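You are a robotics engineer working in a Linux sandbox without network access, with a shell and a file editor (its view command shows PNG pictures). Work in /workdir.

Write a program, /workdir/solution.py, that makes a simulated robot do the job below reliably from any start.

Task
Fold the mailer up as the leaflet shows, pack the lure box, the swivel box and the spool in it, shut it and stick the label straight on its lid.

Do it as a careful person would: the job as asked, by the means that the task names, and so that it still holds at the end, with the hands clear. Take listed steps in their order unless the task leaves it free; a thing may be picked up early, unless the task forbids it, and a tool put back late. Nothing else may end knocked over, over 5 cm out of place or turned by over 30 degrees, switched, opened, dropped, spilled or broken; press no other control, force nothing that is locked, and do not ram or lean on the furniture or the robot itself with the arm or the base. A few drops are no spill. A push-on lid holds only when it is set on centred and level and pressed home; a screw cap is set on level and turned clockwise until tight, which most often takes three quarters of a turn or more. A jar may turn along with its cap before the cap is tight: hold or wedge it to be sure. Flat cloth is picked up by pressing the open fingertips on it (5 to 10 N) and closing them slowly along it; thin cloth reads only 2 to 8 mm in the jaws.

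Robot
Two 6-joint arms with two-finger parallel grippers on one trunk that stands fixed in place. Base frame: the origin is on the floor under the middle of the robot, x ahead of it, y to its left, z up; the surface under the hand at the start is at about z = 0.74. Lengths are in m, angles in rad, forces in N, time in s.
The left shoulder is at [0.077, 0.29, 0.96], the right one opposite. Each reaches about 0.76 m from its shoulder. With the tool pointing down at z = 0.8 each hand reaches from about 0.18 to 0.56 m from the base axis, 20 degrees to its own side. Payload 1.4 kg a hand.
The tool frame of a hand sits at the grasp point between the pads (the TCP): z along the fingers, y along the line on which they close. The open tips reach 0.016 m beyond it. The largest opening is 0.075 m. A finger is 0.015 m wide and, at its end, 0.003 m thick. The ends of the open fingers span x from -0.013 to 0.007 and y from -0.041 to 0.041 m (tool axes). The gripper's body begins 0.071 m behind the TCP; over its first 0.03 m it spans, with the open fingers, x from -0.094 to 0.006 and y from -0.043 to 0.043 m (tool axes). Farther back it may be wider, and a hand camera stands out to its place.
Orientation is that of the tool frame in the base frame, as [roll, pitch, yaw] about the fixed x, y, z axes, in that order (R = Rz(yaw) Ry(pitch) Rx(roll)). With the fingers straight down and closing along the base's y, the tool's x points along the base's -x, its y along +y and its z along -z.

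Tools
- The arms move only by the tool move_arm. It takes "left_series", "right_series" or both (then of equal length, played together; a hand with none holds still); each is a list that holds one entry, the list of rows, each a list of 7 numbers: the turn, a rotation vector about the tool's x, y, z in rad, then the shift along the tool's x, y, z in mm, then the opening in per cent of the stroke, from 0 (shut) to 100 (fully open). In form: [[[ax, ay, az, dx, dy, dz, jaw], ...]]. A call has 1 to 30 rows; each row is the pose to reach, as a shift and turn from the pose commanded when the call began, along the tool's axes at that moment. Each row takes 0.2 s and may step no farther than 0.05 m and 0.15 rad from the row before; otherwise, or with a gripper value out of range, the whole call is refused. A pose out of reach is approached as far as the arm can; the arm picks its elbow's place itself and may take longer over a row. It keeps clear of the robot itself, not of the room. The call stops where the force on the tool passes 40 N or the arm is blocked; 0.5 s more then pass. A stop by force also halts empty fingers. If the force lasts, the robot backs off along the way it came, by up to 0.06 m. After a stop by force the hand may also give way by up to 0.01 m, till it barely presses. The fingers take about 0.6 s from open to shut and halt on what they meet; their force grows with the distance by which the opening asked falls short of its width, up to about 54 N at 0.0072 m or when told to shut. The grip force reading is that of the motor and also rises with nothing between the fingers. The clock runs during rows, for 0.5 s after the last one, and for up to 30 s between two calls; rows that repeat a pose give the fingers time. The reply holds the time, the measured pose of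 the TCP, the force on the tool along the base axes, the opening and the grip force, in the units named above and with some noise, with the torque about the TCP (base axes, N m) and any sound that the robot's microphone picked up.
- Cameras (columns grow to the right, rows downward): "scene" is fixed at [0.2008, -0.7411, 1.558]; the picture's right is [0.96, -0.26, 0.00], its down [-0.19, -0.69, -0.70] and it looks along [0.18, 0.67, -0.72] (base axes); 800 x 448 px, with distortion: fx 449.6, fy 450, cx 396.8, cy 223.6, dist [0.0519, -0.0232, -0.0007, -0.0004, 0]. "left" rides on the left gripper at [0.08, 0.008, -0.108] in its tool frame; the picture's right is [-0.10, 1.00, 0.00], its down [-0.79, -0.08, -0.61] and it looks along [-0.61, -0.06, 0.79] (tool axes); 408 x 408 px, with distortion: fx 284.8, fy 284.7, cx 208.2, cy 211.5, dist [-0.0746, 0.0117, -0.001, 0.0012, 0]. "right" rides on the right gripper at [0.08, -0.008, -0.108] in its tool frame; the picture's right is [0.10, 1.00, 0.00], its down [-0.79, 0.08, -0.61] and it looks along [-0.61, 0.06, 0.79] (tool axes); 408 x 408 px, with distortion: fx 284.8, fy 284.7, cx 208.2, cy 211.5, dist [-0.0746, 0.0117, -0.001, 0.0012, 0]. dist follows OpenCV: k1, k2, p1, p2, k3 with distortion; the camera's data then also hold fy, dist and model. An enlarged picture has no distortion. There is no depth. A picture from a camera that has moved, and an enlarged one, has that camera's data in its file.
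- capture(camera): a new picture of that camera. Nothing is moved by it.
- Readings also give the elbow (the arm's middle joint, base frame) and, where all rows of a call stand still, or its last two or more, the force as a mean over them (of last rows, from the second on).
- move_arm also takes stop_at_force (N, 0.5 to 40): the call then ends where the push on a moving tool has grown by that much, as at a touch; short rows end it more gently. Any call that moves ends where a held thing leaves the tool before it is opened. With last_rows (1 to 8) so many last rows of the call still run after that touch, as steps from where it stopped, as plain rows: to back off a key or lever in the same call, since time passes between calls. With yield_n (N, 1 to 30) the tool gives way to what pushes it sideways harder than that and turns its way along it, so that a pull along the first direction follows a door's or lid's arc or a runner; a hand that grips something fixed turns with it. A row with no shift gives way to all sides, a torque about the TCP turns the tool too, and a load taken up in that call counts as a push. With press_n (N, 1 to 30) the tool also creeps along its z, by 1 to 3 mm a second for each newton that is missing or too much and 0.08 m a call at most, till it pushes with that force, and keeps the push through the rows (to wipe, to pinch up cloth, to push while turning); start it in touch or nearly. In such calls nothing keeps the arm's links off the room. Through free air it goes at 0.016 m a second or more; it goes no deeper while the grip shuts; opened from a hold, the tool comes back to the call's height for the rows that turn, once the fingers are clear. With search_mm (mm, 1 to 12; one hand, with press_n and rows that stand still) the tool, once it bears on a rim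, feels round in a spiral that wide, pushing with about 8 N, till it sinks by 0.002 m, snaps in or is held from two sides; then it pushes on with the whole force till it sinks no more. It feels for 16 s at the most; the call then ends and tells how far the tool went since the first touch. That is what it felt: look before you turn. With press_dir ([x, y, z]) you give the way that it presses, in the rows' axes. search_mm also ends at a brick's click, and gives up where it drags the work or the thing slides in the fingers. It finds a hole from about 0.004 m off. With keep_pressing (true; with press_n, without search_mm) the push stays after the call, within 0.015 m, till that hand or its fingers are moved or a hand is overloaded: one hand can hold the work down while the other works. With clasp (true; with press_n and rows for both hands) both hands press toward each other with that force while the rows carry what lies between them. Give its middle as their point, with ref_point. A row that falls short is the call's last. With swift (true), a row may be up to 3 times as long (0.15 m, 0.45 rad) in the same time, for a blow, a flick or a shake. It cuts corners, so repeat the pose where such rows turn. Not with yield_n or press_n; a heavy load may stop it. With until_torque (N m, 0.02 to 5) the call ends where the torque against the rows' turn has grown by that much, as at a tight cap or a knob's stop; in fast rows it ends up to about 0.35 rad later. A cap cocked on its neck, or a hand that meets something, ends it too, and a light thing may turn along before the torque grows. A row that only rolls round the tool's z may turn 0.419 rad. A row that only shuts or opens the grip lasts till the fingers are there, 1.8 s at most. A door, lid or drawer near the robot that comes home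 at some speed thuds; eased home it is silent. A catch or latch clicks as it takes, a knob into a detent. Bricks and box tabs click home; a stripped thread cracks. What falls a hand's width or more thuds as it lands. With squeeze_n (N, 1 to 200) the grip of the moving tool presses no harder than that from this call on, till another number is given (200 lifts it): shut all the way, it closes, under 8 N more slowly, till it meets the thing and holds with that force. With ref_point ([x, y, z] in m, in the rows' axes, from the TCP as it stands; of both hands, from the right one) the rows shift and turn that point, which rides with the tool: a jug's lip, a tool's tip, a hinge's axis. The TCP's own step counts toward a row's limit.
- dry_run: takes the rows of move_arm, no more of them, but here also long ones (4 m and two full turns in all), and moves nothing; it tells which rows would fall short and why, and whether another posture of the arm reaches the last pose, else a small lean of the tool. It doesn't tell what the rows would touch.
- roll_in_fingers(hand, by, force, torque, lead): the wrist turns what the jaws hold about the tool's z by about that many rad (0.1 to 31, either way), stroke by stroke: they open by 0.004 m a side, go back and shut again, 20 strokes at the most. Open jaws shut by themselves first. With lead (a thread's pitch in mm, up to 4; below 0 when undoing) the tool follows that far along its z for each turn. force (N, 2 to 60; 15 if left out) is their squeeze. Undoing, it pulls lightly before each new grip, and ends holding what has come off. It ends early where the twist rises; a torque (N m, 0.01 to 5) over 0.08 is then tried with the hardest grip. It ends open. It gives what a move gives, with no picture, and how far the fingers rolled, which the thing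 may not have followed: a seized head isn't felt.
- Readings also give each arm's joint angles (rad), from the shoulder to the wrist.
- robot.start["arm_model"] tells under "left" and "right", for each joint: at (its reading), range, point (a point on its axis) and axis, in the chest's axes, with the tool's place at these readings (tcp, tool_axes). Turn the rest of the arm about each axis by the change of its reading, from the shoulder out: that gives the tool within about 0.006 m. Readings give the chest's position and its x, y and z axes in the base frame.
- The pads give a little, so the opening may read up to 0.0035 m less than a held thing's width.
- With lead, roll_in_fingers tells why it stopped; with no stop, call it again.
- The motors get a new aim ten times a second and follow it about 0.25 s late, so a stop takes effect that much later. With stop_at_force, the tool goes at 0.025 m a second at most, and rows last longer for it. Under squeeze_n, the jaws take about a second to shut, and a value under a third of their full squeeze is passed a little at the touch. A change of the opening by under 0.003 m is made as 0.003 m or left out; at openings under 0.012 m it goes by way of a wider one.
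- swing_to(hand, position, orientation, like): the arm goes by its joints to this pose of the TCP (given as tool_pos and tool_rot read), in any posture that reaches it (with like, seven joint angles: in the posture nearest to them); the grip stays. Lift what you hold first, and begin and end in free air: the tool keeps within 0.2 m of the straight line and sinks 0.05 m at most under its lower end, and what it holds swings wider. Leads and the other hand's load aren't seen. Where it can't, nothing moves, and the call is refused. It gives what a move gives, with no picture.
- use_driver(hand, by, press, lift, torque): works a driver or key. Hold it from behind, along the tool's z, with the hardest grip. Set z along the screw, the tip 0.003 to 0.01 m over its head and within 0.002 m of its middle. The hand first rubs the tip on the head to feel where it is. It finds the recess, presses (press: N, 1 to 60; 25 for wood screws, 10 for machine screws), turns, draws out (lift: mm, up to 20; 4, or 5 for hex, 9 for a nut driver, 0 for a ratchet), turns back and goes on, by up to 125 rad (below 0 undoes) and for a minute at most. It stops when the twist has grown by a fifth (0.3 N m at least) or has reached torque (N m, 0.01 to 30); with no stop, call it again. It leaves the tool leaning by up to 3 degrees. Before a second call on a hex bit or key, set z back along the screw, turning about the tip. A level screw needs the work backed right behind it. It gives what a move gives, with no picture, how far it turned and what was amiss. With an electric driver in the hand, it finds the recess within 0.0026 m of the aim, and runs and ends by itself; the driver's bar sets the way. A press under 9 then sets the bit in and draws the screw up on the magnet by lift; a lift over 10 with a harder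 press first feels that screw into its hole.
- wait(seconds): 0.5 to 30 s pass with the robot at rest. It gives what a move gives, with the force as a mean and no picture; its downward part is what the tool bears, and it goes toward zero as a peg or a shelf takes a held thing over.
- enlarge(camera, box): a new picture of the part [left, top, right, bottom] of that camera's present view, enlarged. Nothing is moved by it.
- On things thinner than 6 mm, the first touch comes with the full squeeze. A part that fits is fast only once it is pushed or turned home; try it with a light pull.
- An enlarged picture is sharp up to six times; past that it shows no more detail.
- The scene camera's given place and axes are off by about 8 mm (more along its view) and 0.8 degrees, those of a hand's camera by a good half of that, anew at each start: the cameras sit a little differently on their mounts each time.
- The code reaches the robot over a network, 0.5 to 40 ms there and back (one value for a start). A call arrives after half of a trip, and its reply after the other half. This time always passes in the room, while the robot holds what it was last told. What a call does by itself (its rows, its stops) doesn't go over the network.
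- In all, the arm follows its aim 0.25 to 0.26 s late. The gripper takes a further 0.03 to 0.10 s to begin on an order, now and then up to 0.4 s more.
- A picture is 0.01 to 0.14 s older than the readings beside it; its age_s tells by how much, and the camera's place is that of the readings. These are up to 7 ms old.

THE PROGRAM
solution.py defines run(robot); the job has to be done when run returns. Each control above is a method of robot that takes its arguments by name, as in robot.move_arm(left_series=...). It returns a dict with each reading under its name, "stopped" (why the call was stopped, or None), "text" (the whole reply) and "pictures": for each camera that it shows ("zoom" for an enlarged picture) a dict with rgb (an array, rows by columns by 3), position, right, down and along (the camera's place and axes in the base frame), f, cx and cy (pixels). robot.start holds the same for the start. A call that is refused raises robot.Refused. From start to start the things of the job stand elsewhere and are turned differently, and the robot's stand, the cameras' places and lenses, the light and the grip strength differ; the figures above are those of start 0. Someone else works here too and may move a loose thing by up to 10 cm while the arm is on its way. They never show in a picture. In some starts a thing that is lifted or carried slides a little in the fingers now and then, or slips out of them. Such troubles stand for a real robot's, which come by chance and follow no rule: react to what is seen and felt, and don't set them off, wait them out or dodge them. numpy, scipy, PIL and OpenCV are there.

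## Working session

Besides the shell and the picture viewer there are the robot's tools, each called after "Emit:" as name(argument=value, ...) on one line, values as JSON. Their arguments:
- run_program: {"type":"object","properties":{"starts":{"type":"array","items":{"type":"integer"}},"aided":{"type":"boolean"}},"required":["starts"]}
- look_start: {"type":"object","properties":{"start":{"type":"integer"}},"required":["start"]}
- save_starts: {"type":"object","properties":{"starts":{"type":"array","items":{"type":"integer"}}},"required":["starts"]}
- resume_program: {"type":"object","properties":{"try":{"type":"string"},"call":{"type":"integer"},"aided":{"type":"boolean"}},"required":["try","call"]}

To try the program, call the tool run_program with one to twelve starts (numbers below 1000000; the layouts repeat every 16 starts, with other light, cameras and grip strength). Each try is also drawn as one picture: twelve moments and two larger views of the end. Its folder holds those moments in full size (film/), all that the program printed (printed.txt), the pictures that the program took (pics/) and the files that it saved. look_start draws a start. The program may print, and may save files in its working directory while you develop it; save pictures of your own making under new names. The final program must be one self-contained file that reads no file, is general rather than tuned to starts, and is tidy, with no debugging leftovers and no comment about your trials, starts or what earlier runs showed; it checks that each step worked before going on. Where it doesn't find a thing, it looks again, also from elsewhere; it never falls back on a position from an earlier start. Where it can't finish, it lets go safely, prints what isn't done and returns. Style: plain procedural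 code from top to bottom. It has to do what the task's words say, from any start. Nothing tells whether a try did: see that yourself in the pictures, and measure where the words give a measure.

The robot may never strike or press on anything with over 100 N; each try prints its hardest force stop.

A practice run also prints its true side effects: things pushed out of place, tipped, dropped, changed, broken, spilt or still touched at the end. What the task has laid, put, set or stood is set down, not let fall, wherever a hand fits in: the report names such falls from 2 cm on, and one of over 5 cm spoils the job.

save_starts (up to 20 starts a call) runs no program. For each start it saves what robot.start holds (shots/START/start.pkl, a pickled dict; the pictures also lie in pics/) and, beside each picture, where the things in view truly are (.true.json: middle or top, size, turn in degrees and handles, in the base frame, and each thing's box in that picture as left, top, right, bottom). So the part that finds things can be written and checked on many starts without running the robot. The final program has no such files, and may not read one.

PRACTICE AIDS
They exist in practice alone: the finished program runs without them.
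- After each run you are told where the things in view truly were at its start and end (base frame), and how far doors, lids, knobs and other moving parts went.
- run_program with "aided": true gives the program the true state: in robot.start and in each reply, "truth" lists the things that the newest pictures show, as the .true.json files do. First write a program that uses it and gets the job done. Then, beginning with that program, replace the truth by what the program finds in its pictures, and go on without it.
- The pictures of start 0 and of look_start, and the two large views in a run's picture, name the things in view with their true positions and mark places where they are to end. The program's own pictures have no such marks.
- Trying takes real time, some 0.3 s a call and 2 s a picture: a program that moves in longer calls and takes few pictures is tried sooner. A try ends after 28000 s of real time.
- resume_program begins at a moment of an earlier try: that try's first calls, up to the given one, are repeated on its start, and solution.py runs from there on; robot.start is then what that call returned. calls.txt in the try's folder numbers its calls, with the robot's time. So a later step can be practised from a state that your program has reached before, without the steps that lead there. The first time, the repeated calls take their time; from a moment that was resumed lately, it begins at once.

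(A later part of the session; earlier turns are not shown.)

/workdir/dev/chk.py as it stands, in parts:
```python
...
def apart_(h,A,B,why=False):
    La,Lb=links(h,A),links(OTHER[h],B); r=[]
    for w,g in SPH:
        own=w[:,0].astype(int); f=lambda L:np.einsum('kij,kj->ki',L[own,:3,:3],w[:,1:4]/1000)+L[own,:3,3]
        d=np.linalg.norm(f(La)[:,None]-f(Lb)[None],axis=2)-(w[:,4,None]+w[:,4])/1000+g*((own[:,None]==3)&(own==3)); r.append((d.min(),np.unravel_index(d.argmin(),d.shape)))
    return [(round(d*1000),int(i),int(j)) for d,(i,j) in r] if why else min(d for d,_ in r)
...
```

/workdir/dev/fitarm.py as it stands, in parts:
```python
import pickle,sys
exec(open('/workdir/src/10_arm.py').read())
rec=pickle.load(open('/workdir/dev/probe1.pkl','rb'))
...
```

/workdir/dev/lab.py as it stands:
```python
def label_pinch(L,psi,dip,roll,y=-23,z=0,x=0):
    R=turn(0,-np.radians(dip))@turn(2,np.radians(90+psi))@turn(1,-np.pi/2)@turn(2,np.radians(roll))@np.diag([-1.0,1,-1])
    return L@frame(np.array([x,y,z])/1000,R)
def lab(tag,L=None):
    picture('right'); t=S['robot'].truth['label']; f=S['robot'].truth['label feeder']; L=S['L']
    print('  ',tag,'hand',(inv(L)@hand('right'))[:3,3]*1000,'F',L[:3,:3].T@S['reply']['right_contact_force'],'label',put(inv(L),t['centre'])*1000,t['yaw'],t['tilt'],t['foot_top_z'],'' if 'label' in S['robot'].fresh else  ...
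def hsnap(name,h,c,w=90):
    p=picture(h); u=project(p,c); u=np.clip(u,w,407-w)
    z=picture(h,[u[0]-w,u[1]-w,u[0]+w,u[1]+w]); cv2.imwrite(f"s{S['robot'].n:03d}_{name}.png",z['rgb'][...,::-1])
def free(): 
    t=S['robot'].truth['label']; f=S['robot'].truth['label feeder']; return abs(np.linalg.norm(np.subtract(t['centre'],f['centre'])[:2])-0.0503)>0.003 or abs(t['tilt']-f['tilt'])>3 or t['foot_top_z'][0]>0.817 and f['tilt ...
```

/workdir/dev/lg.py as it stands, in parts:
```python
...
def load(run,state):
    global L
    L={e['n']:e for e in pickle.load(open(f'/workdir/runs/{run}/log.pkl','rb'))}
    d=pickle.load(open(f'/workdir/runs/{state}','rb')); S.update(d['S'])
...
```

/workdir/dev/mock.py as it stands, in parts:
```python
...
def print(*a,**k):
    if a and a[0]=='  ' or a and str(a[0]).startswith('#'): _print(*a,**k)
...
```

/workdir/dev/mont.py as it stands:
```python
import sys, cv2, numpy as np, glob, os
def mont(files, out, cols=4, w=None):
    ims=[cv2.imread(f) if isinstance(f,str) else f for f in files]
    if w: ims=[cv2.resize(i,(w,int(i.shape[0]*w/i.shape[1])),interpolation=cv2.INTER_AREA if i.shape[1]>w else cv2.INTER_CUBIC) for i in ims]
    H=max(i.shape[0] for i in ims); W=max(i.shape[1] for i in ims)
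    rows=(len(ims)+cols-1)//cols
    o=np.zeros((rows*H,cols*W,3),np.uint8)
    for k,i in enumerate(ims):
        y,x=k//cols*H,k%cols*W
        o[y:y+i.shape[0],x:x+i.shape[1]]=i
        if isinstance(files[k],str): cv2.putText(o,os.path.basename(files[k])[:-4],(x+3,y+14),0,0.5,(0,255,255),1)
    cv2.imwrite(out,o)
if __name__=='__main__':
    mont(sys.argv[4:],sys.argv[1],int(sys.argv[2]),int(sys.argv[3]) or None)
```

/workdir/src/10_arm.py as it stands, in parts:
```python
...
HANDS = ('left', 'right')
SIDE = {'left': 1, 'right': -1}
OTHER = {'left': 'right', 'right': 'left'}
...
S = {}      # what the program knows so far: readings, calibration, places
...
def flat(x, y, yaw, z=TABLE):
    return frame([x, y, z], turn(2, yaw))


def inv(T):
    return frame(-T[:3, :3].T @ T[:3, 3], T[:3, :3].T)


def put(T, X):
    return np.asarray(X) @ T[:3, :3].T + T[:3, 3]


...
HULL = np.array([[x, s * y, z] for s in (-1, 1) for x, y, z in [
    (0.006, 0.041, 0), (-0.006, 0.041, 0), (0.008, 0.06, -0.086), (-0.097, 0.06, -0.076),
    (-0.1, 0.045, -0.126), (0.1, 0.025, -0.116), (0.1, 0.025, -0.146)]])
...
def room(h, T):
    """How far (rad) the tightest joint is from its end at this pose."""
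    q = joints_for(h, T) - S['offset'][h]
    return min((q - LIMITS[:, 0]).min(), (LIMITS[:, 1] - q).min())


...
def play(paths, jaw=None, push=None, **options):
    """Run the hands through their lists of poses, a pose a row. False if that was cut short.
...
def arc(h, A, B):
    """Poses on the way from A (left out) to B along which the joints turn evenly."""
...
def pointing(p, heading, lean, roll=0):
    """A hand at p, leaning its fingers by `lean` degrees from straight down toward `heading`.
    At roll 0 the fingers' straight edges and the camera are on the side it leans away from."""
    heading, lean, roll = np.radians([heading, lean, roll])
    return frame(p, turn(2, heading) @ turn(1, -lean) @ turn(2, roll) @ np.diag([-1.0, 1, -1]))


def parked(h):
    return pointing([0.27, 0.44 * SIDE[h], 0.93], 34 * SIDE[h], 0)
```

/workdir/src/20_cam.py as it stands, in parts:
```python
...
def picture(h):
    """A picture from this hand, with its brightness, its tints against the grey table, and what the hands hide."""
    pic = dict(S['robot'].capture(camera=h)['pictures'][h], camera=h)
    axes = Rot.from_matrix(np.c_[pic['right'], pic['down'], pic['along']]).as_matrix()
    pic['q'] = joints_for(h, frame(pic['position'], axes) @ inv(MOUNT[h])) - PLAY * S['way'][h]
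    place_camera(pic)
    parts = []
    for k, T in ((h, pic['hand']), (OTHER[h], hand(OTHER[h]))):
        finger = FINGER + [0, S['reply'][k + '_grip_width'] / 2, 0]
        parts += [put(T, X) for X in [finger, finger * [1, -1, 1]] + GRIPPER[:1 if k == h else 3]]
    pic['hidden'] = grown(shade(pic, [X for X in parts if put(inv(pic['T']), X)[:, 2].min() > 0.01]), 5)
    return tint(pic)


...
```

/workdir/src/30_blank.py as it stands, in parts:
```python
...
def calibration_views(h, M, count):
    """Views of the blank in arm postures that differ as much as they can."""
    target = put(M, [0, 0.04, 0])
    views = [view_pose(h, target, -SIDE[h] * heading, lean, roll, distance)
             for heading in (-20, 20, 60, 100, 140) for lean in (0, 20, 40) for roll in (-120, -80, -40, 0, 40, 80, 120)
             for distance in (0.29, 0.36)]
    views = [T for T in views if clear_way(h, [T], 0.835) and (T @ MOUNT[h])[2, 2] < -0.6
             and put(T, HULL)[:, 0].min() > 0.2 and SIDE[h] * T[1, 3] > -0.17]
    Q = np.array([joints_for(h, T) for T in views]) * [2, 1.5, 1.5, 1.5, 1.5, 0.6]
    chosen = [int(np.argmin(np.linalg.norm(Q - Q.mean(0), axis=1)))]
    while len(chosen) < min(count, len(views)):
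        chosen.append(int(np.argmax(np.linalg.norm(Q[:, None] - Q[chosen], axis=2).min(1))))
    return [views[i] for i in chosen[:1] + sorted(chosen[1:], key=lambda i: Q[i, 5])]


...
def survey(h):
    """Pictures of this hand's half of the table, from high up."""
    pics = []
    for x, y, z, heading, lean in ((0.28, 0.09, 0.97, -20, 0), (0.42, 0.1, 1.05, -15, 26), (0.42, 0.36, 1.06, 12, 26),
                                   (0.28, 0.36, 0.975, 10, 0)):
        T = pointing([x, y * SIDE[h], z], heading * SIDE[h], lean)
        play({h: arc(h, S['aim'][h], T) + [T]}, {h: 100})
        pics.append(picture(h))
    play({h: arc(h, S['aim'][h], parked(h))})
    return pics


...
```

```bash
cd /workdir && cat dev/dbg.py dev/lg.py dev/mk.sh dev/chk.py dev/feas.py
```

```text
# ======================= development only
import signal, pickle, time, os, sys, json, traceback
np.set_printoptions(precision=1, suppress=True, linewidth=170)
LOG=[]
class Spy:
    def __init__(s, robot, n=0): s.r=robot; s.start=robot.start; s.Refused=robot.Refused; s.n=n; s.truth={}; s.eat(robot.start)
    def eat(s,r):
        s.fresh=set()
        for t in r.get('truth',[]): s.truth[t['name']]=t; s.fresh.add(t['name'])
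    def __getattr__(s,name):
        def f(**k):
            r=getattr(s.r,name)(**k); s.n+=1; s.eat(r)
            LOG.append(dict(n=s.n,name=name,args={a:b for a,b in k.items() if 'series' not in a},r={a:b for a,b in r.items() if a!='pictures'},order={h:S['order'][h].copy() for h in HANDS},aim={h:S['aim'][h].copy() for h in HANDS},pics=r.get('pictures')))
            odd=[x for x in r['text'].split('\n') if 'reach' in x or 'sound' in x or 'heard' in x]
            if r.get('stopped') or odd: print('  !',s.n,r.get('stopped'),odd)
            return r
        return f
SHORT={'front wall':'F','back wall':'B','lid':'Lid','tuck flap':'Tuck'}
for a,b in (('left','l'),('right','r')):
    SHORT.update({a+' front ear':b+'fe',a+' back ear':b+'be',a+' outer wall':b+'O',a+' wall top':b+'T',a+' inner wall':b+'I',a+' lid wing':b+'W'})
def true_box():
    m=S['robot'].truth['mailer']; return flat(*m['centre'][:2],np.radians(m['yaw']))
def say(tag):
    R=S['robot']; m=R.truth.get('mailer')
    s=' '.join(f"{v}{'' if 'mailer '+k in R.fresh else '~'}={R.truth['mailer '+k]['now']:.0f}" for k,v in SHORT.items() if 'mailer '+k in R.truth and abs(R.truth['mailer '+k]['now'])>0.7 and v not in S.get('mute',()))
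    print(f"[{R.n}] {tag}:",(f"M({m['centre'][0]*1000:.0f},{m['centre'][1]*1000:.0f},{m['centre'][2]*1000:.0f},y{m['yaw']:.0f},t{m['tilt']})" if m else ''),s)
def lag(h): 
    M=S.get('box',np.eye(4)); return (M[:3,:3].T@(hand(h)[:3,3]-S['aim'][h][:3,3])*1000).round(1)
def peek(cam='scene'): return S['robot'].capture(camera=cam)['pictures'][cam]
def snap(name,r=0.17,c=None):
    if 'sc2' not in S: p=peek(); S['sc2']=dict(p,T=frame(p['position'],np.c_[p['right'],p['down'],p['along']]))
    p=S['sc2']; c=S['box'][:3,3]+[0,0,0.04] if c is None else c; u=project(p,c); w=r*p['f']/np.linalg.norm(c-p['T'][:3,3])
    z=S['robot'].enlarge(camera='scene',box=[int(b) for b in [max(0,u[0]-w*1.5),max(0,u[1]-w*.85),min(799,u[0]+w*1.5),min(447,u[1]+w*.85)]])['pictures']['zoom']
    cv2.imwrite(f"s{S['robot'].n:03d}_{name}.png",z['rgb'][...,::-1]); return z
def mark(name):
    pickle.dump(dict(n=S['robot'].n,truth=S['robot'].truth,S={k:v for k,v in S.items() if k!='robot'}),open(f'state_{name}.pkl','wb')); print('== mark',name,S['robot'].n)
def resume(robot,path):
    d=pickle.load(open(path,'rb')); S.update(d['S']); S['robot']=Spy(robot,d['n']); S['robot'].truth={**d['truth'],**S['robot'].truth}
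def guarded(body,seconds):
    def ring(*a): raise TimeoutError('watchdog')
    signal.signal(signal.SIGALRM,ring); signal.alarm(seconds)
    try: body()
    except Exception: traceback.print_exc(file=sys.stdout)
    finally:
        signal.alarm(0); pickle.dump(LOG,open('log.pkl','wb'))
def force(h): return (S['box'][:3,:3].T@S['reply'][h+'_contact_force']).round(1)
KEYS={'front':'front wall','back':'back wall','lid':'lid','tuck':'tuck flap'}
for s_,n_ in ((-1,'left'),(1,'right')):
    KEYS.update({('front ear',s_):n_+' front ear',('back ear',s_):n_+' back ear',('outer',s_):n_+' outer wall',('top',s_):n_+' wall top',('inner',s_):n_+' inner wall',('wing',s_):n_+' lid wing'})
def true_angles():
    t=S['robot'].truth; return {k:t['mailer '+v]['now'] for k,v in KEYS.items() if 'mailer '+v in t}
def pt(name,p,a): return put(panel(name,a),np.array(p)/1000)*1000
def dry(paths):
    ser={}
    for h,p in paths.items():
        st=TO_TIP@inv(forward(h,S['order'][h])); 
        ser[h+'_series']=[[[*map(float,rotvec(D)),*map(float,1000*D[:3,3]),float(S['jaw'][h])] for D in [st@T@inv(TO_TIP) for T in p]]]
    return S['robot'].r.dry_run(**ser)['text']
def two(p,heading,lean,side,roll,off=(0,0,0)):
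    """lean toward heading, then lean by side (deg) toward heading+90"""
    R=turn(2,np.radians(heading))@turn(1,-np.radians(lean))@turn(0,np.radians(side))@turn(2,np.radians(roll))@np.diag([-1.0,1,-1])
    return S['box']@frame(np.array(p)/1000,R)@frame(-np.array(off)/1000)
def both(stops,step=0.02,rest=1,**k):
    paths={h:[] for h in stops}; cur={h:S['aim'][h] for h in stops}
    for i in range(len(next(iter(stops.values())))):
        n=max(len(line(cur[h],stops[h][i],step)) for h in stops)
        for h in stops:
            A,B=cur[h],stops[h][i]; v,d=rotvec(inv(A)@B),B[:3,3]-A[:3,3]
            paths[h]+=[frame(A[:3,3]+d*j/n,A[:3,:3]@cv2.Rodrigues(v*j/n)[0]) for j in range(1,n+1)]; cur[h]=B
    return play({h:p+p[-1:]*rest for h,p in paths.items()},**k)
def tbox():
    m=S['robot'].truth['mailer']; return shifted(true_box()@frame([0,0.0475*(np.cos(np.radians(m['tilt']))-1),0]),[-0.0015,-0.0035,0])
def rebox(): peek(); S['box']=tbox()
def see(tag,cam='scene',box=False):
    peek(cam); say(tag); a=true_angles()
    if box: S['box']=tbox()
    return a
def rel(h,name):
    T=inv(tbox()@panel(name,true_angles()))@hand(h); print('   tip',h[0],'on',name,T[:3,3]*1000,'z',T[:3,2].round(2)*100,'w',S['reply'][h+'_grip_width'])
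import pickle,sys
exec(open('/workdir/dev/chk.py').read())
def load(run,state):
    global L
    L={e['n']:e for e in pickle.load(open(f'/workdir/runs/{run}/log.pkl','rb'))}
    d=pickle.load(open(f'/workdir/runs/{state}','rb')); S.update(d['S'])
def show(h,ns):
    for n in ns:
        e=L[n]; M=S['box']
        if h+'_tool_pos' in e['r']:
            S['reply']=e['r']; print(n,e['name'],'at',(inv(M)@hand(h))[:3,3]*1000,'aim',(inv(M)@e['aim'][h])[:3,3]*1000,'w',e['r'][h+'_grip_width'],'F',M[:3,:3].T@e['r'][h+'_contact_force'],end=' ')
        else: print(n,e['name'],end=' ')
        T={t['name']:t for t in e['r'].get('truth',[])}
        print((put(inv(M),T['mailer']['centre'])*1000,T['mailer']['yaw']) if 'mailer' in T else '',' '.join(f"{v}={T['mailer '+k]['now']:.0f}" for k,v in SHORT.items() if 'mailer '+k in T and abs(T['mailer '+k]['now'])>1.5))
#!/bin/bash
cd /workdir; cat src/[1-8]*.py dev/dbg.py "$@" > solution.py; python3 -m pyflakes solution.py 2>/dev/null | grep -v "imported but\|redefinition" ; python3 -c "import ast;ast.parse(open('solution.py').read())"; date
# offline clearance tool: exec after src files
import glob
for f_ in sorted(glob.glob('/workdir/src/[1-8]*.py')): exec(open(f_).read())
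exec(open('/workdir/dev/dbg.py').read())
from scipy.spatial import ConvexHull
S['offset']={h:np.zeros(6) for h in HANDS}
S['box']=flat(0.42,0.02,-np.pi/2)
def rect(x0,x1,y0,y1): return [(x0,y0),(x1,y0),(x1,y1),(x0,y1)]
POLY={'floor':rect(-93.2,93.2,-47.5,47.5),'front':rect(-89.8,89.8,-120.5,-47.5),'back':rect(-89.8,89.8,47.5,120.5),'lid':rect(-82,82,120.5,212.4),
 'tuck':[(-77.4,212.4),(77.4,212.4),(77.4,262),(60,280),(-60,280),(-77.4,262)]}
ear=[(89.8,51),(133.2,53),(133.2,102.5),(108.6,117.3),(89.8,118.7)]
for s in (-1,1):
    for n,p in (('back ear',ear),('front ear',[(x,-y) for x,y in ear]),('outer',rect(93.2,166.4,-49,49)),('top',rect(166.4,173.1,-44.7,44.7)),('inner',[(173.1,-44.7),(244.2,-41.7),(244.2,41.7),(173.1,44.7)]),
      ('wing',[(82,122),(92.1,124.6),(113.9,133.3),(138.2,153.7),(146,163),(146,183.5),(82,206.3)])): POLY[(n,s)]=[(s*x,y) for x,y in p]
def _pts(p):
    p=np.array(p,float); e=[a+(b-a)*t for a,b in zip(p,np.roll(p,-1,0)) for t in np.arange(0,1,2/np.linalg.norm(b-a))]
    g=np.mgrid[p[:,0].min():p[:,0].max():4,p[:,1].min():p[:,1].max():4].reshape(2,-1).T; E=ConvexHull(p).equations
    return np.c_[(q:=np.vstack([e,g[(g@E[:,:2].T+E[:,2]).max(1)<0]])),np.full(len(q),1.5)]/1000
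PTS={k:_pts(p) for k,p in POLY.items()}
def box_(x0,x1,y0,y1,z0,z1): return [(x,y,z) for x in(x0,x1) for y in(y0,y1) for z in(z0,z1)]
def parts(jaw):
    w=jaw*.375; P={}
    for s in(-1,1):
        P['f%+d'%s]=[(x,s*(w+t),z) for z,x0,th in((0,-6,2.5),(-29,-39,6.5)) for x in(x0,6) for t in(0,th)]
        P['F%+d'%s]=[(x,s*(w+t),z) for z,x0,th in((-29,-39,6.5),(-76,-94,22),(-87,-94,22)) for x in(x0,6) for t in(0,th)]
    P['body']=box_(-96,7,-44,44,-126,-87); P['motor']=box_(-80,-8,-36,36,-215,-126); P['cam']=box_(58,103,-25,25,-150,-112); P['brk']=box_(0,70,-18,18,-145,-122)
    return {k:np.array(v)/1000 for k,v in P.items()}
_E={}
def eqs(jaw):
    j=round(jaw)
    if j not in _E: _E[j]={k:(v,np.unique(ConvexHull(v).equations.round(6),axis=0)) for k,v in parts(j).items()}
    return _E[j]
def nm(k): return k if isinstance(k,str) else k[0].replace(' ','_')+'%+d'%k[1]
def gaps(T,jaw,ang,lim=8,M=None):
    M=S['box'] if M is None else M; out={}
    for k,p in PTS.items():
        q=put(inv(T)@M@panel(k,ang),p)
        d={n:(q@E[:,:3].T+E[:,3]).max(1).min()*1000-1.5 for n,(v,E) in eqs(jaw).items()}; n=min(d,key=d.get)
        if d[n]<lim: out[nm(k)]=f'{n}:{d[n]:.0f}'
    return out
def check(h,T,jaw,ang,tag='',lim=8,other=None,M=None):
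    q=joints_for(h,T); m=np.minimum(q-LIMITS[:,0],LIMITS[:,1]-q); V={k:put(T,v[0]) for k,v in eqs(jaw).items()}
    hi=np.vstack([v for k,v in V.items() if k[0]!='f']); al=np.vstack(list(V.values())); mid=al[np.abs(al[:,1])<0.42]
    s=f'{tag} {h[0]} room {np.degrees(m.min()):.0f}(j{m.argmin()+1}) z{(hi[:,2].min()-TABLE)*1000:.0f} x{mid[:,0].min()*1000 if len(mid) else 999:.0f}'
    if other is not None: s+=' apart %.0f'%(apart_(h,T,other)*1000)
    print(s,' '.join(f'{k}={v}' for k,v in gaps(T,jaw,ang,lim,M).items()))
SPH=[(np.array(w),g) for w,g in [([[0.0, -50.1, 16.1, 22.0, 170.0], [0.0, 133.2, -31.2, 81.8, 50.0], [0.0, 190.4, 41.4, 82.9, 15.9], [0.0, 258.8, 2.4, 58.9, 42.9], [1.0, -4.2, -8.6, -6.3, 42.4], [1.0, 40.1, 1.8, 14.1, 40.9], [1.0, 78.9, -1.2, 81.2, 27.9], [2.0, -8.4, -21.7, 47.3, 12.9], [2.0, 31.7, 73.7, 2.8, 0.4], [3.0, -41.0, 55.4, -95.4, 10.8], [3.0, -72.7, -19.3, -87.5, 31.6], [3.0, 81.8, 24.9, -141.5, 26.2], [3.0, -82.6, 35.4, -107.2, 17.3], [3.0, -19.2, 3.3, -75.7, 31.9], [3.0, -13.0, -25.6, -14.3, 30.2]], 0.04454690396200822), ([[0.0, -38.1, 11.2, 23.7, 163.2], [0.0, 145.5, -34.3, 82.8, 44.5], [0.0, 186.5, 29.8, 85.6, 21.7], [0.0, 246.1, -18.2, 54.4, 35.5], [1.0, 36.1, 14.9, 2.6, 29.0], [1.0, 109.6, -17.3, -6.0, 13.2], [1.0, 36.4, -5.3, 37.4, 35.3], [2.0, 3.9, -1.9, 78.2, 29.3], [2.0, 38.6, 64.6, 15.5, -4.7], [3.0, -83.3, 35.0, -106.8, 17.4], [3.0, -80.5, -17.5, -93.3, 23.5], [3.0, 94.3, 20.0, -143.2, 20.7], [3.0, -47.2, -14.7, -64.4, 33.9], [3.0, -23.2, 14.2, -87.7, 29.8], [3.0, 11.8, -27.2, -1.9, 23.6]], 0.04193580981540673)]]
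def links(h,T):
    q=joints_for(h,T); s=SIDE[h]; R=turn(2,-s*q[0]); p=np.array([0.06,0.3*s,0.96])+R@[0.02,0,0]; out=[]
    for a,l in ((q[1],[0,0,0.264]),(q[2]-np.pi/2,[0.245,0,0.06]),(q[3],[0.074,0,0])):
        R=R@turn(1,a); out.append(frame(p,R)); p=p+R@l
    return np.array(out[1:]+[frame(p,R@turn(2,s*(q[4]-np.pi/2))),T])
def apart_(h,A,B,why=False):
    La,Lb=links(h,A),links(OTHER[h],B); r=[]
    for w,g in SPH:
        own=w[:,0].astype(int); f=lambda L:np.einsum('kij,kj->ki',L[own,:3,:3],w[:,1:4]/1000)+L[own,:3,3]
        d=np.linalg.norm(f(La)[:,None]-f(Lb)[None],axis=2)-(w[:,4,None]+w[:,4])/1000+g*((own[:,None]==3)&(own==3)); r.append((d.min(),np.unravel_index(d.argmin(),d.shape)))
    return [(round(d*1000),int(i),int(j)) for d,(i,j) in r] if why else min(d for d,_ in r)
def ordered(h,T,F):
    q=joints_for(h,T); return forward(h,q+sag(h,q,np.array(F,float)))
PLACES=((0.41,0.05),(0.46,-0.03),(0.46,0.06))
def search(h,tips,states,others=(),jaw=0,ignore=(),heads=range(0,360,15),leans=(0,10,20,30,40,50,58),rolls=range(-180,180,30),top=6,push=18):
    """states: list of (angles, move of the blank); others: poses of other hand in mailer frame"""
    out=[]; B=S['box']; S['box']=np.eye(4); Ms=[flat(x,y,-np.pi/2) for x,y in PLACES]
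    V0=np.vstack([v[0] for k,v in eqs(jaw).items() if k[0]!='f'])
    for p in tips:
      for hd in heads:
        for lean in leans:
          for roll in rolls:
            T=at(h,p,hd,lean,roll); V=put(T,V0)
            if V[:,2].min()<0.012 or put(Ms[0],V)[:,0].min()<0.19: continue
            r=np.degrees(min(room(h,M@T) for M in Ms))
            if r<8: continue
            a=min([apart_(h,ordered(h,M@T,[0,0,-push]),M@O)*1000 for O in others for M in Ms]+[99])
            if a<-5: continue
            g=min([float(v.split(':')[1]) for ang,M in states for k,v in gaps(T,jaw,ang,20,M).items() if k not in ignore]+[20])
            out.append((min(g,r*0.8,a),g,round(r),round(a),tuple(p),hd,lean,roll))
    S['box']=B
    for o in sorted(out,reverse=True)[:top]: print('  score %.0f gap %.0f room %d apart %d'%o[:4],*o[4:])
def trace(h,steps,other=None,ignore=(),lim=8,places=None):
    """steps() -> list of (tag,T,jaw,angles); other() -> pose"""
    rows={}
    for i,(x,y) in enumerate(places or PLACES):
        S['box']=flat(x,y,-np.pi/2)
        for tag,T,jaw,ang in steps():
            q=joints_for(h,T); m=np.degrees(np.minimum(q-LIMITS[:,0],LIMITS[:,1]-q)); r=rows.setdefault(tag,dict(room=(99,0),apart=99,x=999))
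            r['room']=min(r['room'],(round(m.min()),int(m.argmin())+1)); V={k:put(T,v[0]) for k,v in eqs(jaw).items()}; r['x']=min(r['x'],round(np.vstack(list(V.values()))[:,0].min()*1000))
            if other: r['apart']=min(r['apart'],round(1000*apart_(h,T,other())))
            if i==0:
                r['z']=round((np.vstack([v for k,v in V.items() if k[0]!='f'])[:,2].min()-TABLE)*1000); r['g']=' '.join(f'{k}={v}' for k,v in gaps(T,jaw,ang,lim).items() if not k.startswith(tuple(ignore) or '#')); r['q']=np.degrees(q).round().astype(int)
                if other:
                    O=other(); P=np.vstack([a+(b-a)*t for v,_ in eqs(0).values() for a in v for b in v for t in (0,.25,.5)]); P=put(inv(T)@O,P)
                    d=min((P@E[:,:3].T+E[:,3]).max(1).min() for _,E in eqs(jaw).values())*1000
                    if d<25: r['g']+=' HAND:%.0f'%d
    for tag,r in rows.items(): print(f"{tag} room{r['room']} ap{r['apart']} x{r['x']} z{r['z']} q{r['q'][3:]} {r['g']}")
PLACES=((0.40,0.04),(0.45,0.04),(0.43,0.0))
exec(open('/workdir/dev/chk.py').read()); exec(open('/workdir/dev/lab.py').read())
I4=np.eye(4); S['box']=I4; S['held']={h:I4 for h in HANDS}; S['pinch']={h:DEEP for h in HANDS}
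def phases():
    S['box']=I4; P={}
    P['holder']=[('right',at('right',[42,102,2],178,45))]
    P['peel']=[('left',at('left',swing([34,47.5,0],-EY,a,177),90,10,90,finger=37.5)) for a in (0,30,60,80)]
    P['forkV']=[('left',fork('left',s,s,r,-22,80)) for s in (30,38) for r in (94,41)]+[('left',raised(fork('left',34,34,94,-24,80),45))]
    for h in HANDS:
        k=h[0]
        P['fork'+k]=[(h,fork(h,s,0,r,-21,55)) for s in (82,90) for r in (96,41)]+[(h,raised(fork(h,90,0,94,-22,55),45))]+[(h,wall_pinch(h,a)) for a in ((48,) if k=='l' else ())+(82,90)]
        T=at(h,[156,90,6],171,50,-90)
        P['bear'+k]=[(h,T)]+[(h,behind_back_ear(h,e,28)) for e in (0,60,125)]
        P['fear'+k]=[(h,backed(before_front_ear(h,0,82,-16),70))]+[(h,before_front_ear(h,e,82)) for e in (0,90,175)]
        P['roll'+k]=[(h,shifted(on_side(h,*ramp(0,*ROLL)),along(h,0.018*EX)))]+[(h,on_side(h,*ramp(t,*ROLL))) for t in (0,9,16,22,31,37,45)]+[(h,on_side(h,90,180,50,0,9.7,0,30,-1.5))]
        P['back'+k]=[(h,backed(behind_lid(h,25),40))]+[(h,behind_lid(h,t)) for t in (25,40,58,70,80,98)]
        P['wing'+k]=[(h,on_wing(h,*ramp(t,*WING))) for t in (0,12,29)]+[(h,on_wing(h,176,64,0))]
        P['tuck'+k]=[(h,backed(tuck_pinch(h,0),65))]+[(h,tuck_pinch(h,t)) for t in (0,35,68)]
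        P['shut'+k]=[(h,astride(h,*p)[0]) for p in ((6,25,10),(7,75,10),(10,120,12),(58,121,24))]+[(h,raised(astride(h,6,25,10)[0],40)),(h,on_lid(h,92,24,75))]
    P['pack']=[('left',T) for g in (at('left',[31,6,19],90,34),at('left',[-28,6,19],90,34),at('left',[0,3,34],180,25,0,-7)) for T in (g,raised(g,100))]
    return P
P=phases()
def rm(ps,M):
    return min(np.degrees(room(h,M@T)) for h,T in ps), min(put(M@T,HULL)[:,0].min() for h,T in ps)
if __name__=='__main__':
    print(' '*20+' '.join(f'{k[:6]:>6}' for k in P))
    for yaw in (-100,-90,-78):
      for cx in (0.40,0.44,0.48,0.52):
        for cy in (-0.08,0.0,0.06,0.12):
            M=flat(cx,cy,np.radians(yaw)); r=[rm(ps,M) for ps in P.values()]
            print(f'{yaw:4} {cx:.2f} {cy:5.2f} x{min(x for _,x in r)*1000:3.0f}'+' '.join(f'{a:6.0f}' if a<14 else '     .' for a,_ in r))
```

```bash
cd /workdir && cat dev/e18.py dev/e33.py dev/lab.py dev/e31.py dev/e32.py dev/e35.py
```

```text
def tip_at(h,p,z):
    return pointing([p[0],p[1],TABLE+z],np.degrees(np.arctan2(p[1]-0.3*SIDE[h],p[0]-0.06)),22)
def slide(goal,d):
    M=S['box']; a,b=np.array([M[0,3],M[1,3],yaw_of(M)]),np.array(goal)
    C=lambda h,g:-SIDE[h]*np.array([0.1385+g,d*(0.055+g),0])
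    play({h:arc(h,S['aim'][h],tip_at(h,put(M,C(h,0.009)),0.04)) for h in HANDS},{h:0 for h in HANDS})
    both({h:[tip_at(h,put(M,C(h,0.009)),0.008)] for h in HANDS},rest=0); both({h:[tip_at(h,put(M,C(h,0.009)),-0.003)] for h in HANDS},step=0.004); print([where(h) for h in HANDS])
    z={h:hand(h)[2,3]-TABLE for h in HANDS}
    n=int(max(np.linalg.norm(b[:2]-a[:2]),0.15*abs(b[2]-a[2]))/0.008)+1
    Ms=[flat(*(a+(b-a)*k/n)) for k in range(n+1)]
    both({h:[tip_at(h,put(M,C(h,0.009)),z[h]),tip_at(h,put(M,C(h,-0.006)),z[h])] for h in HANDS},step=0.005); print([where(h) for h in HANDS])
    play({h:[tip_at(h,put(m,C(h,-0.006)),z[h]) for m in Ms+Ms[-1:]] for h in HANDS}); S['box']=Ms[-1]; print([where(h) for h in HANDS])
    both({h:[tip_at(h,put(Ms[-1],C(h,0.008)),z[h]+0.001),tip_at(h,put(Ms[-1],C(h,0.008)),0.05)] for h in HANDS},step=0.01)
def run(robot):
    def body():
        resume(robot,'/workdir/runs/010_start0/state_cal.pkl')
        slide([0.44,0.0,-np.pi/2],-1); rebox(); say('slid'); mark('std')
        H=at([0,0,2],180,35,-90)
        play({'right':arc('right',S['aim']['right'],shifted(H,[0,0,0.03])),'left':arc('left',S['aim']['left'],at([-250,-25,40],0,10,90,(0,37.5,0)))},{'left':100})
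        move('right',H); move('right',H,push=[0,0,-12],rest=2); print('hold',where('right')); mark('held')
        for mode,lean,N,d in (('in',10,1.5,2),('in',10,3,2),('in',10,5,2),('in',10,3,5),('in',2,3,2),('in',-5,3,2),('in',20,3,2),('in',30,3,2),('out',10,3,2),('out',18,3,2),('out',30,3,2)):
            R=S['box'][:3,:3]
            off=(0,37.5,0) if mode=='in' else (0,-2.5,0); jaw=100 if mode=='in' else 0
            L=lambda x,z:at([x,-25,z],0,lean,90,off)
            move('left',L(-251,20),L(-251,8),jaw=jaw,rest=1); move('left',L(-251,-3),step=0.003,rest=1); w0=where('left',off); z=w0[2]
            move('left',L(-251,z),L(-244,z),step=0.003); move('left',L(-244,z),push=R@[N,0,0],rest=2); w1=where('left',off); f1=force('left')
            th=np.arange(0,18.1,d)/151; V=0.8*np.minimum(1,th/0.1)
            play({'left':[L(-93-151*np.cos(t),z+151*np.sin(t)) for t in list(th)+[th[-1]]]},push={'left':[R@[N*np.cos(t)+v*np.sin(t),0,-N*np.sin(t)+v*np.cos(t)] for t,v in zip(th,V)]})
            picture('left'); e=pt(('inner',-1),[-244,0,0],true_angles())[2]
            print(mode,lean,N,d,w0,w1,f1,'->',where('left',off),force('left'),'EDGE %.1f'%e)
            move('left',L(-256,20),push=[0,0,0],rest=1); picture('left'); S['box']=shifted(true_box(),[-0.003,-0.0035,0])
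        say('end')
    guarded(body,500)
def item(name):
    t=S['robot'].truth[name]; return flat(t['centre'][0]-0.0015,t['centre'][1]-0.0035,np.radians(t['yaw']))
def where(name):
    t=S['robot'].truth[name]; print('    ',name,put(inv(tbox()),np.array(t['centre'])-[.0015,.0035,0])*1000,t['yaw'],t['tilt'],'' if name in S['robot'].fresh else 'old')
def pack(name,width,goal,lean):
    h='left'; I=item(name); p=I[:3,3]+[0,0,0.007]; radial=np.degrees(np.arctan2(p[1]-0.3,p[0]-0.06))
    heading=radial if name=='spool' else radial+wrap(np.degrees(yaw_of(I))-radial,180)
    T=pointing(p,heading,lean); print(name,heading,np.degrees(room(h,T)))
    gate=lambda x:shifted(raised(goal,125-1000*(goal[2,3]-TABLE)),S['box'][:3,:3]@[x,-0.02,0]); travel(h,gate(-0.26),raised(T,110),jaw=100); go(h,raised(T,30),rest=1); go(h,T,step=0.006,rest=1); print(miss(h))
    go(h,T,jaw=0,rest=4,squeeze_n=20); print('w',S['reply']['left_grip_width'])
    go(h,raised(T,110)); travel(h,gate(-0.26)); go(h,gate(0),raised(goal,75),rest=1); see('over',h); where(name); print(miss(h))
    go(h,goal,step=0.008,rest=1); see('in',h); where(name); print(miss(h))
    go(h,goal,jaw=(width+9)/0.75,rest=3); see('open',h); where(name)
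    go(h,raised(goal,70),step=0.012); go(h,gate(0),squeeze_n=200); see('out',h,box=True); where(name); cv2.imwrite(f"s{S['robot'].n}_out.png",picture(h)['rgb'][...,::-1])
def run(robot):
    def body():
        resume(robot,'/workdir/runs/060_start0/state_U2.pkl')
        S['mute']='lfe rfe lbe rbe lO rO lI rI F lT rT'.split()
        S['robot'].truth.setdefault('swivel box',dict(centre=[0.357,0.381,0.748],yaw=-87))
        pack('swivel box',42,at('left',[31,6,19],90,34),34)
        pack('spool',54,at('left',[-28,6,19],90,34),34)
        pack('lure box',36,at('left',[0,3,34],180,34,0,-7),34)
        travel('left',aside('left')); see('packed',box=True); snap('packed',0.1); mark('K')
        for n in ('swivel box','spool','lure box'): where(n)
    guarded(body,600)
def label_pinch(L,psi,dip,roll,y=-23,z=0,x=0):
    R=turn(0,-np.radians(dip))@turn(2,np.radians(90+psi))@turn(1,-np.pi/2)@turn(2,np.radians(roll))@np.diag([-1.0,1,-1])
    return L@frame(np.array([x,y,z])/1000,R)
def lab(tag,L=None):
    picture('right'); t=S['robot'].truth['label']; f=S['robot'].truth['label feeder']; L=S['L']
    print('  ',tag,'hand',(inv(L)@hand('right'))[:3,3]*1000,'F',L[:3,:3].T@S['reply']['right_contact_force'],'label',put(inv(L),t['centre'])*1000,t['yaw'],t['tilt'],t['foot_top_z'],'' if 'label' in S['robot'].fresh else 'old','feeder',put(inv(L),f['centre'])*1000,f['tilt'], S['reply']['right_grip_width'])
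def hsnap(name,h,c,w=90):
    p=picture(h); u=project(p,c); u=np.clip(u,w,407-w)
    z=picture(h,[u[0]-w,u[1]-w,u[0]+w,u[1]+w]); cv2.imwrite(f"s{S['robot'].n:03d}_{name}.png",z['rgb'][...,::-1])
def free(): 
    t=S['robot'].truth['label']; f=S['robot'].truth['label feeder']; return abs(np.linalg.norm(np.subtract(t['centre'],f['centre'])[:2])-0.0503)>0.003 or abs(t['tilt']-f['tilt'])>3 or t['foot_top_z'][0]>0.817 and f['tilt']==0
def run(robot):
    def body():
        resume(robot,'/workdir/runs/056_start0/state_pinched.pkl'); h='right'
        L=S['L']; R=L[:3,:3]; T=hand(h); T=frame(T[:3,3],S['aim'][h][:3,:3]); go(h,T)
        def rot(ax,a): return frame(T[:3,3],R@turn(ax,np.radians(a))@R.T@T[:3,:3])
        for a in (-3,-6,-8,-10,-12,-14,-17,-20,-24):
            move(h,rot(1,a),push=3*UP,rest=2); lab(f'rot {a}'); print('       ',R.T@S['reply']['right_wrist_torque']*100,np.degrees(rotvec(R.T@hand(h)[:3,:3]@T[:3,:3].T@R)))
            if free(): break
        hsnap('end',h,hand(h)[:3,3],120); mark('free')
        move(h,raised(T,35),push=np.zeros(3),rest=2); lab('up'); hsnap('up',h,hand(h)[:3,3],120); snap('up',0.06,hand(h)[:3,3])
    guarded(body,600)
def lab2(tag,cam='right'):
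    picture(cam); t=S['robot'].truth['label']; m=S['robot'].truth['mailer lid']; L=S['G']
    print('  ',tag,'hand',(inv(L)@hand('right'))[:3,3]*1000,'label',put(inv(L),t['centre'])*1000,t['yaw'],t['tilt'],t['foot_top_z'],'' if 'label' in S['robot'].fresh else 'old','lid',m['centre'],m['now'], S['reply']['right_grip_width'])
def run(robot):
    def body():
        resume(robot,'/workdir/runs/058_start0/state_free.pkl'); h='right'
        L=S['L']; A=(22,35,-90); P=lambda G,z=0,y=0: label_pinch(G,*A,y=-20+y,z=7+z)
        G=S['G']=S['box']@frame([0.019,0.0,0.0745])
        go(h,P(L,60),push=np.zeros(3)); travel(h,P(G,60)); go(h,P(G,12),rest=1); lab2('over'); hsnap('over',h,G[:3,3],130)
        go(h,P(G,0),step=0.003,rest=1); lab2('down'); hsnap('down',h,G[:3,3],130); mark('down')
        T=at('left',[-15,12,75],175,40)
        travel('left',raised(T,50),jaw=0); hold('left',T,8); lab2('held'); print(miss('left')); hsnap('held',h,G[:3,3],130); mark('held')
        T=S['aim'][h]; up=T[:3,1]*np.sign(T[2,1])
        follow(h,[shifted(T,0.007*up)]*4,jaw=19); lab2('open'); hsnap('open',h,G[:3,3],130)
        for d in (6,12,20,35):
            move(h,shifted(T,0.007*up-G[:3,1]*d/1000),step=0.003,rest=1); lab2(f'back {d}')
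            if d in (12,35): hsnap('back',h,G[:3,3],130)
        mark('out')
    guarded(body,600)
def run(robot):
    def body():
        begin(Spy(robot)); t=time.process_time()
        S['overview']=calibrate(); M=true_box(); print('err',(S['box']-M)[:2,3]*1000,np.degrees(wrap(yaw_of(S['box'])-yaw_of(M))),'cpu',time.process_time()-t)
        mark('cal')
    guarded(body,900)
```

```bash
cd /workdir && ls shots/0 shots/0/pics; python3 - <<'E'
import json,glob
for s in range(16):
    T={}
    for f in glob.glob(f'shots/{s}/pics/*.true.json'):
        d=json.load(open(f)); d=d if isinstance(d,list) else d.get('things',d)
        for t in d: T[t['name']]=t
    print(s,' | '.join(f"{n.split()[0][:5]} {T[n]['centre'][0]:.2f},{T[n]['centre'][1]:.2f},{T[n].get('yaw',0):.0f}" for n in ('mailer','lure box','swivel box','spool','leaflet','label feeder') if n in T))
print([ (k,v.get('size')) for k,v in T.items() if not k.startswith('mailer ')])
E
python3 dev/mont.py v/all16.png 4 500 $(for s in 0 1 2 3 4 5 6 7 8 9 10 11 12 13 14 15; do echo shots/$s/pics/000_scene.png; done)
```

```text
shots/0:
pics
start.pkl

shots/0/pics:
000_left.json
000_left.png
000_left.true.json
000_right.json
000_right.png
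000_right.true.json
000_scene.json
000_scene.png
000_scene.true.json
0 maile 0.40,-0.02,-100 | lure 0.64,0.15,14 | swive 0.36,0.38,-87 | spool 0.61,0.28,-90
1 maile 0.48,-0.11,-173 | lure 0.57,0.21,32 | swive 0.40,0.15,34 | spool 0.56,0.09,-62
2 maile 0.47,-0.02,-80 | lure 0.47,0.39,-25 | swive 0.70,0.34,-46 | spool 0.58,0.27,166
3 maile 0.52,-0.04,140 | lure 0.63,0.27,-120 | swive 0.54,0.17,-83 | spool 0.43,0.29,16
4 maile 0.40,-0.02,-53 | lure 0.40,0.32,23 | swive 0.53,0.27,-169 | spool 0.56,0.47,-144 | label 0.47,-0.37,-108
5 maile 0.43,-0.17,-49 | lure 0.41,0.13,-22 | swive 0.60,0.12,15 | spool 0.53,0.29,44
6 maile 0.45,-0.03,-126 | lure 0.42,0.30,179 | swive 0.42,0.41,74 | spool 0.46,0.22,60
7 maile 0.54,-0.04,93 | lure 0.34,0.26,108 | swive 0.43,0.25,-110 | spool 0.62,0.32,53 | label 0.48,-0.41,-57
8 maile 0.43,-0.07,-96 | lure 0.39,0.35,65 | swive 0.44,0.24,-84 | spool 0.57,0.20,86
9 maile 0.45,0.02,-62 | lure 0.38,0.31,-74 | swive 0.68,0.30,-179 | spool 0.68,0.45,168
10 maile 0.45,-0.13,-91 | lure 0.39,0.20,-32 | swive 0.56,0.13,-105 | spool 0.64,0.27,64
11 maile 0.46,-0.08,133 | lure 0.46,0.15,-136 | swive 0.45,0.37,174 | spool 0.69,0.20,169
12 maile 0.42,-0.01,-121 | lure 0.41,0.34,18 | swive 0.52,0.37,-161 | spool 0.34,0.22,131
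13 maile 0.46,0.06,-154 | lure 0.36,0.43,-47 | swive 0.33,0.22,-114 | spool 0.62,0.30,-128
14 maile 0.41,-0.14,-86 | lure 0.37,0.18,83 | swive 0.44,0.24,-79 | spool 0.56,0.11,86
15 maile 0.38,-0.06,-99 | lure 0.56,0.32,125 | swive 0.45,0.32,16 | spool 0.54,0.10,102
[('mailer', [0.186, 0.095, 0.003]), ('lure box', [0.095, 0.036, 0.017]), ('swivel box', [0.06, 0.042, 0.016]), ('spool', [0.054, 0.054, 0.017]), ('label', [0.076, 0.066, 0.0])]
```

View /workdir/v/all16.png

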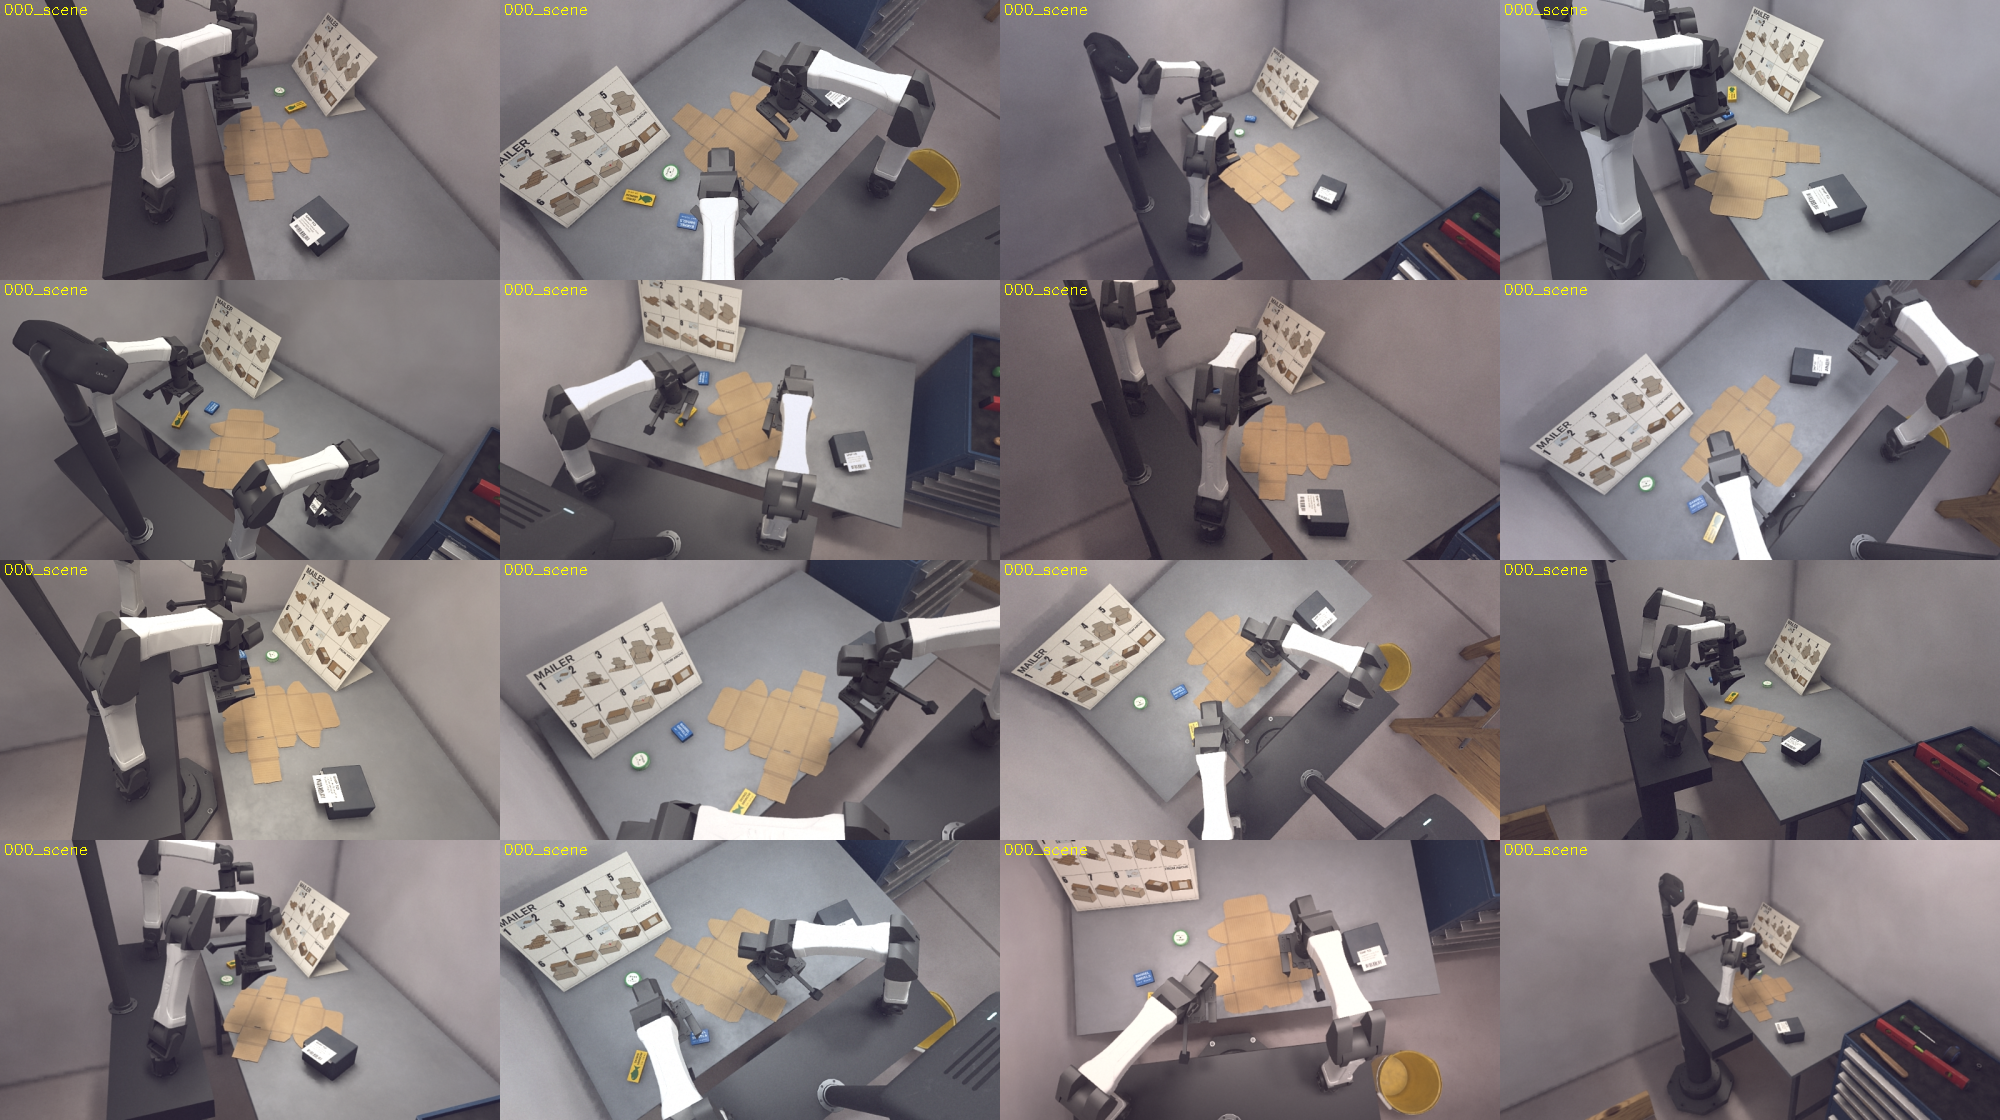

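```bash
cd /workdir && python3 - <<'E'
import re
p='src/10_arm.py'; s=open(p).read()
s=s.replace("return pointing([0.27, 0.44 * SIDE[h], 0.93], 34 * SIDE[h], 0)","return pointing([0.25, 0.33 * SIDE[h], 0.95], 9 * SIDE[h], 0)")
open(p,'w').write(s)
p='src/30_blank.py'; s=open(p).read()
s=s.replace("""    for x, y, z, heading, lean in ((0.28, 0.09, 0.97, -20, 0), (0.42, 0.1, 1.05, -15, 26), (0.42, 0.36, 1.06, 12, 26),
                                   (0.28, 0.36, 0.975, 10, 0)):
        T = pointing([x, y * SIDE[h], z], heading * SIDE[h], lean)
        play({h: arc(h, S['aim'][h], T) + [T]}, {h: 100})
        pics.append(picture(h))
    play({h: arc(h, S['aim'][h], parked(h))})
    return pics
""","""    for x, y, z, heading, lean in ((0.26, 0.09, 0.97, -20, 0), (0.42, 0.1, 1.05, -15, 26), (0.42, 0.31, 1.06, 22, 26),
                                   (0.31, 0.32, 1.02, 32, 14), (0.25, 0.33, 0.97, 9, 0)):
        T = pointing([x, y * SIDE[h], z], heading * SIDE[h], lean)
        play({h: arc(h, S['aim'][h], T) + [T]}, {h: 100})
        pics.append(picture(h))
    return pics
""")
s=s.replace("""             and put(T, HULL)[:, 0].min() > 0.2 and SIDE[h] * T[1, 3] > -0.17]""","""             and put(T, HULL)[:, 0].min() > 0.2 and (SIDE[h] * put(T, HULL)[:, 1]).min() > -0.17
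             and put(T, HULL)[:, 1].max() < 0.42]""")
open(p,'w').write(s)
p='src/20_cam.py'; s=open(p).read()
s=s.replace("if put(inv(pic['T']), X)[:, 2].min() > 0.01]), 5)","if put(inv(pic['T']), X)[:, 2].min() > 0.01]), 6)")
open(p,'w').write(s)
E
cat > /tmp/t.py <<'E'
exec(open('/workdir/dev/chk.py').read())
for x, y, z, heading, lean in ((0.26, 0.09, 0.97, -20, 0), (0.42, 0.1, 1.05, -15, 26), (0.42, 0.31, 1.06, 22, 26),(0.31, 0.32, 1.02, 32, 14), (0.25, 0.33, 0.97, 9, 0)):
    T=pointing([x,y,z],heading,lean); H=put(T,HULL); print(np.degrees(room('left',T)),H.min(0)*1000,H.max(0)*1000,apart_('left',T,parked('right'))*1000)
for x,y,yaw in ((.4,-.02,-100),(.48,-.11,-173),(.43,-.17,-49),(.46,.06,-154),(.54,-.04,93),(.41,-.14,-86)):
  for h in HANDS:
    V=calibration_views(h,flat(x,y,np.radians(yaw)),7); print(h,len(V),[round(apart_(h,T,parked(OTHER[h]))*1000) for T in V],[round(put(T,HULL)[:,1].max()*1000) for T in V])
E
python3 /tmp/t.py
```

```text
9.784082860504359 [157.5   0.4 970. ] [ 371.7  149.1 1116. ] 225.07417720280395
15.91573117753199 [ 264.9   28.1 1047.4] [ 487.6  169.6 1207.1] 233.09851475942307
15.261982390217959 [ 268.   229.2 1057.4] [ 492.4  385.8 1217.1] 254.43206202075635
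10.999350434026178 [ 184.5  228.7 1018.5] [ 406.   411.  1166.4] 246.73889141305045
10.689382012346234 [147.3 269.5 970. ] [ 355.8  404.4 1116. ] 241.86563950522515
left 7 [197, 208, 197, 113, 244, 171, 196] [173, 175, 162, 88, 207, 45, 93]
right 7 [196, 230, 205, 226, 196, 258, 182] [31, -12, 40, -7, 45, -93, 127]
left 7 [169, 182, 154, 192, 212, 150, 159] [97, 52, 75, 62, 84, -12, 32]
right 7 [240, 253, 218, 314, 253, 219, 249] [-92, -182, -57, -216, -150, 39, 5]
left 7 [142, 192, 163, 153, 189, 211, 181] [60, 96, 42, 81, 68, 90, -5]
right 7 [235, 253, 255, 220, 304, 252, 257] [-86, -176, -144, -51, -210, -144, 11]
left 7 [204, 223, 215, 170, 263, 252, 176] [131, 210, 213, 160, 258, 206, 78]
right 7 [167, 212, 199, 191, 248, 244, 185] [95, 29, 44, 82, -42, 23, 119]
left 7 [189, 187, 177, 115, 247, 230, 151] [162, 147, 130, 94, 192, 140, 66]
right 7 [212, 215, 221, 205, 275, 250, 192] [0, 1, -22, 30, -109, -43, 112]
left 7 [171, 191, 164, 131, 190, 212, 176] [109, 103, 49, 52, 74, 97, 1]
right 7 [232, 254, 251, 219, 298, 215, 256] [-79, -169, -137, -44, -204, 51, 17]
```

```bash
cd /workdir && dev/mk.sh dev/e35.py
```

```text
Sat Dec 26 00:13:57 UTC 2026
```

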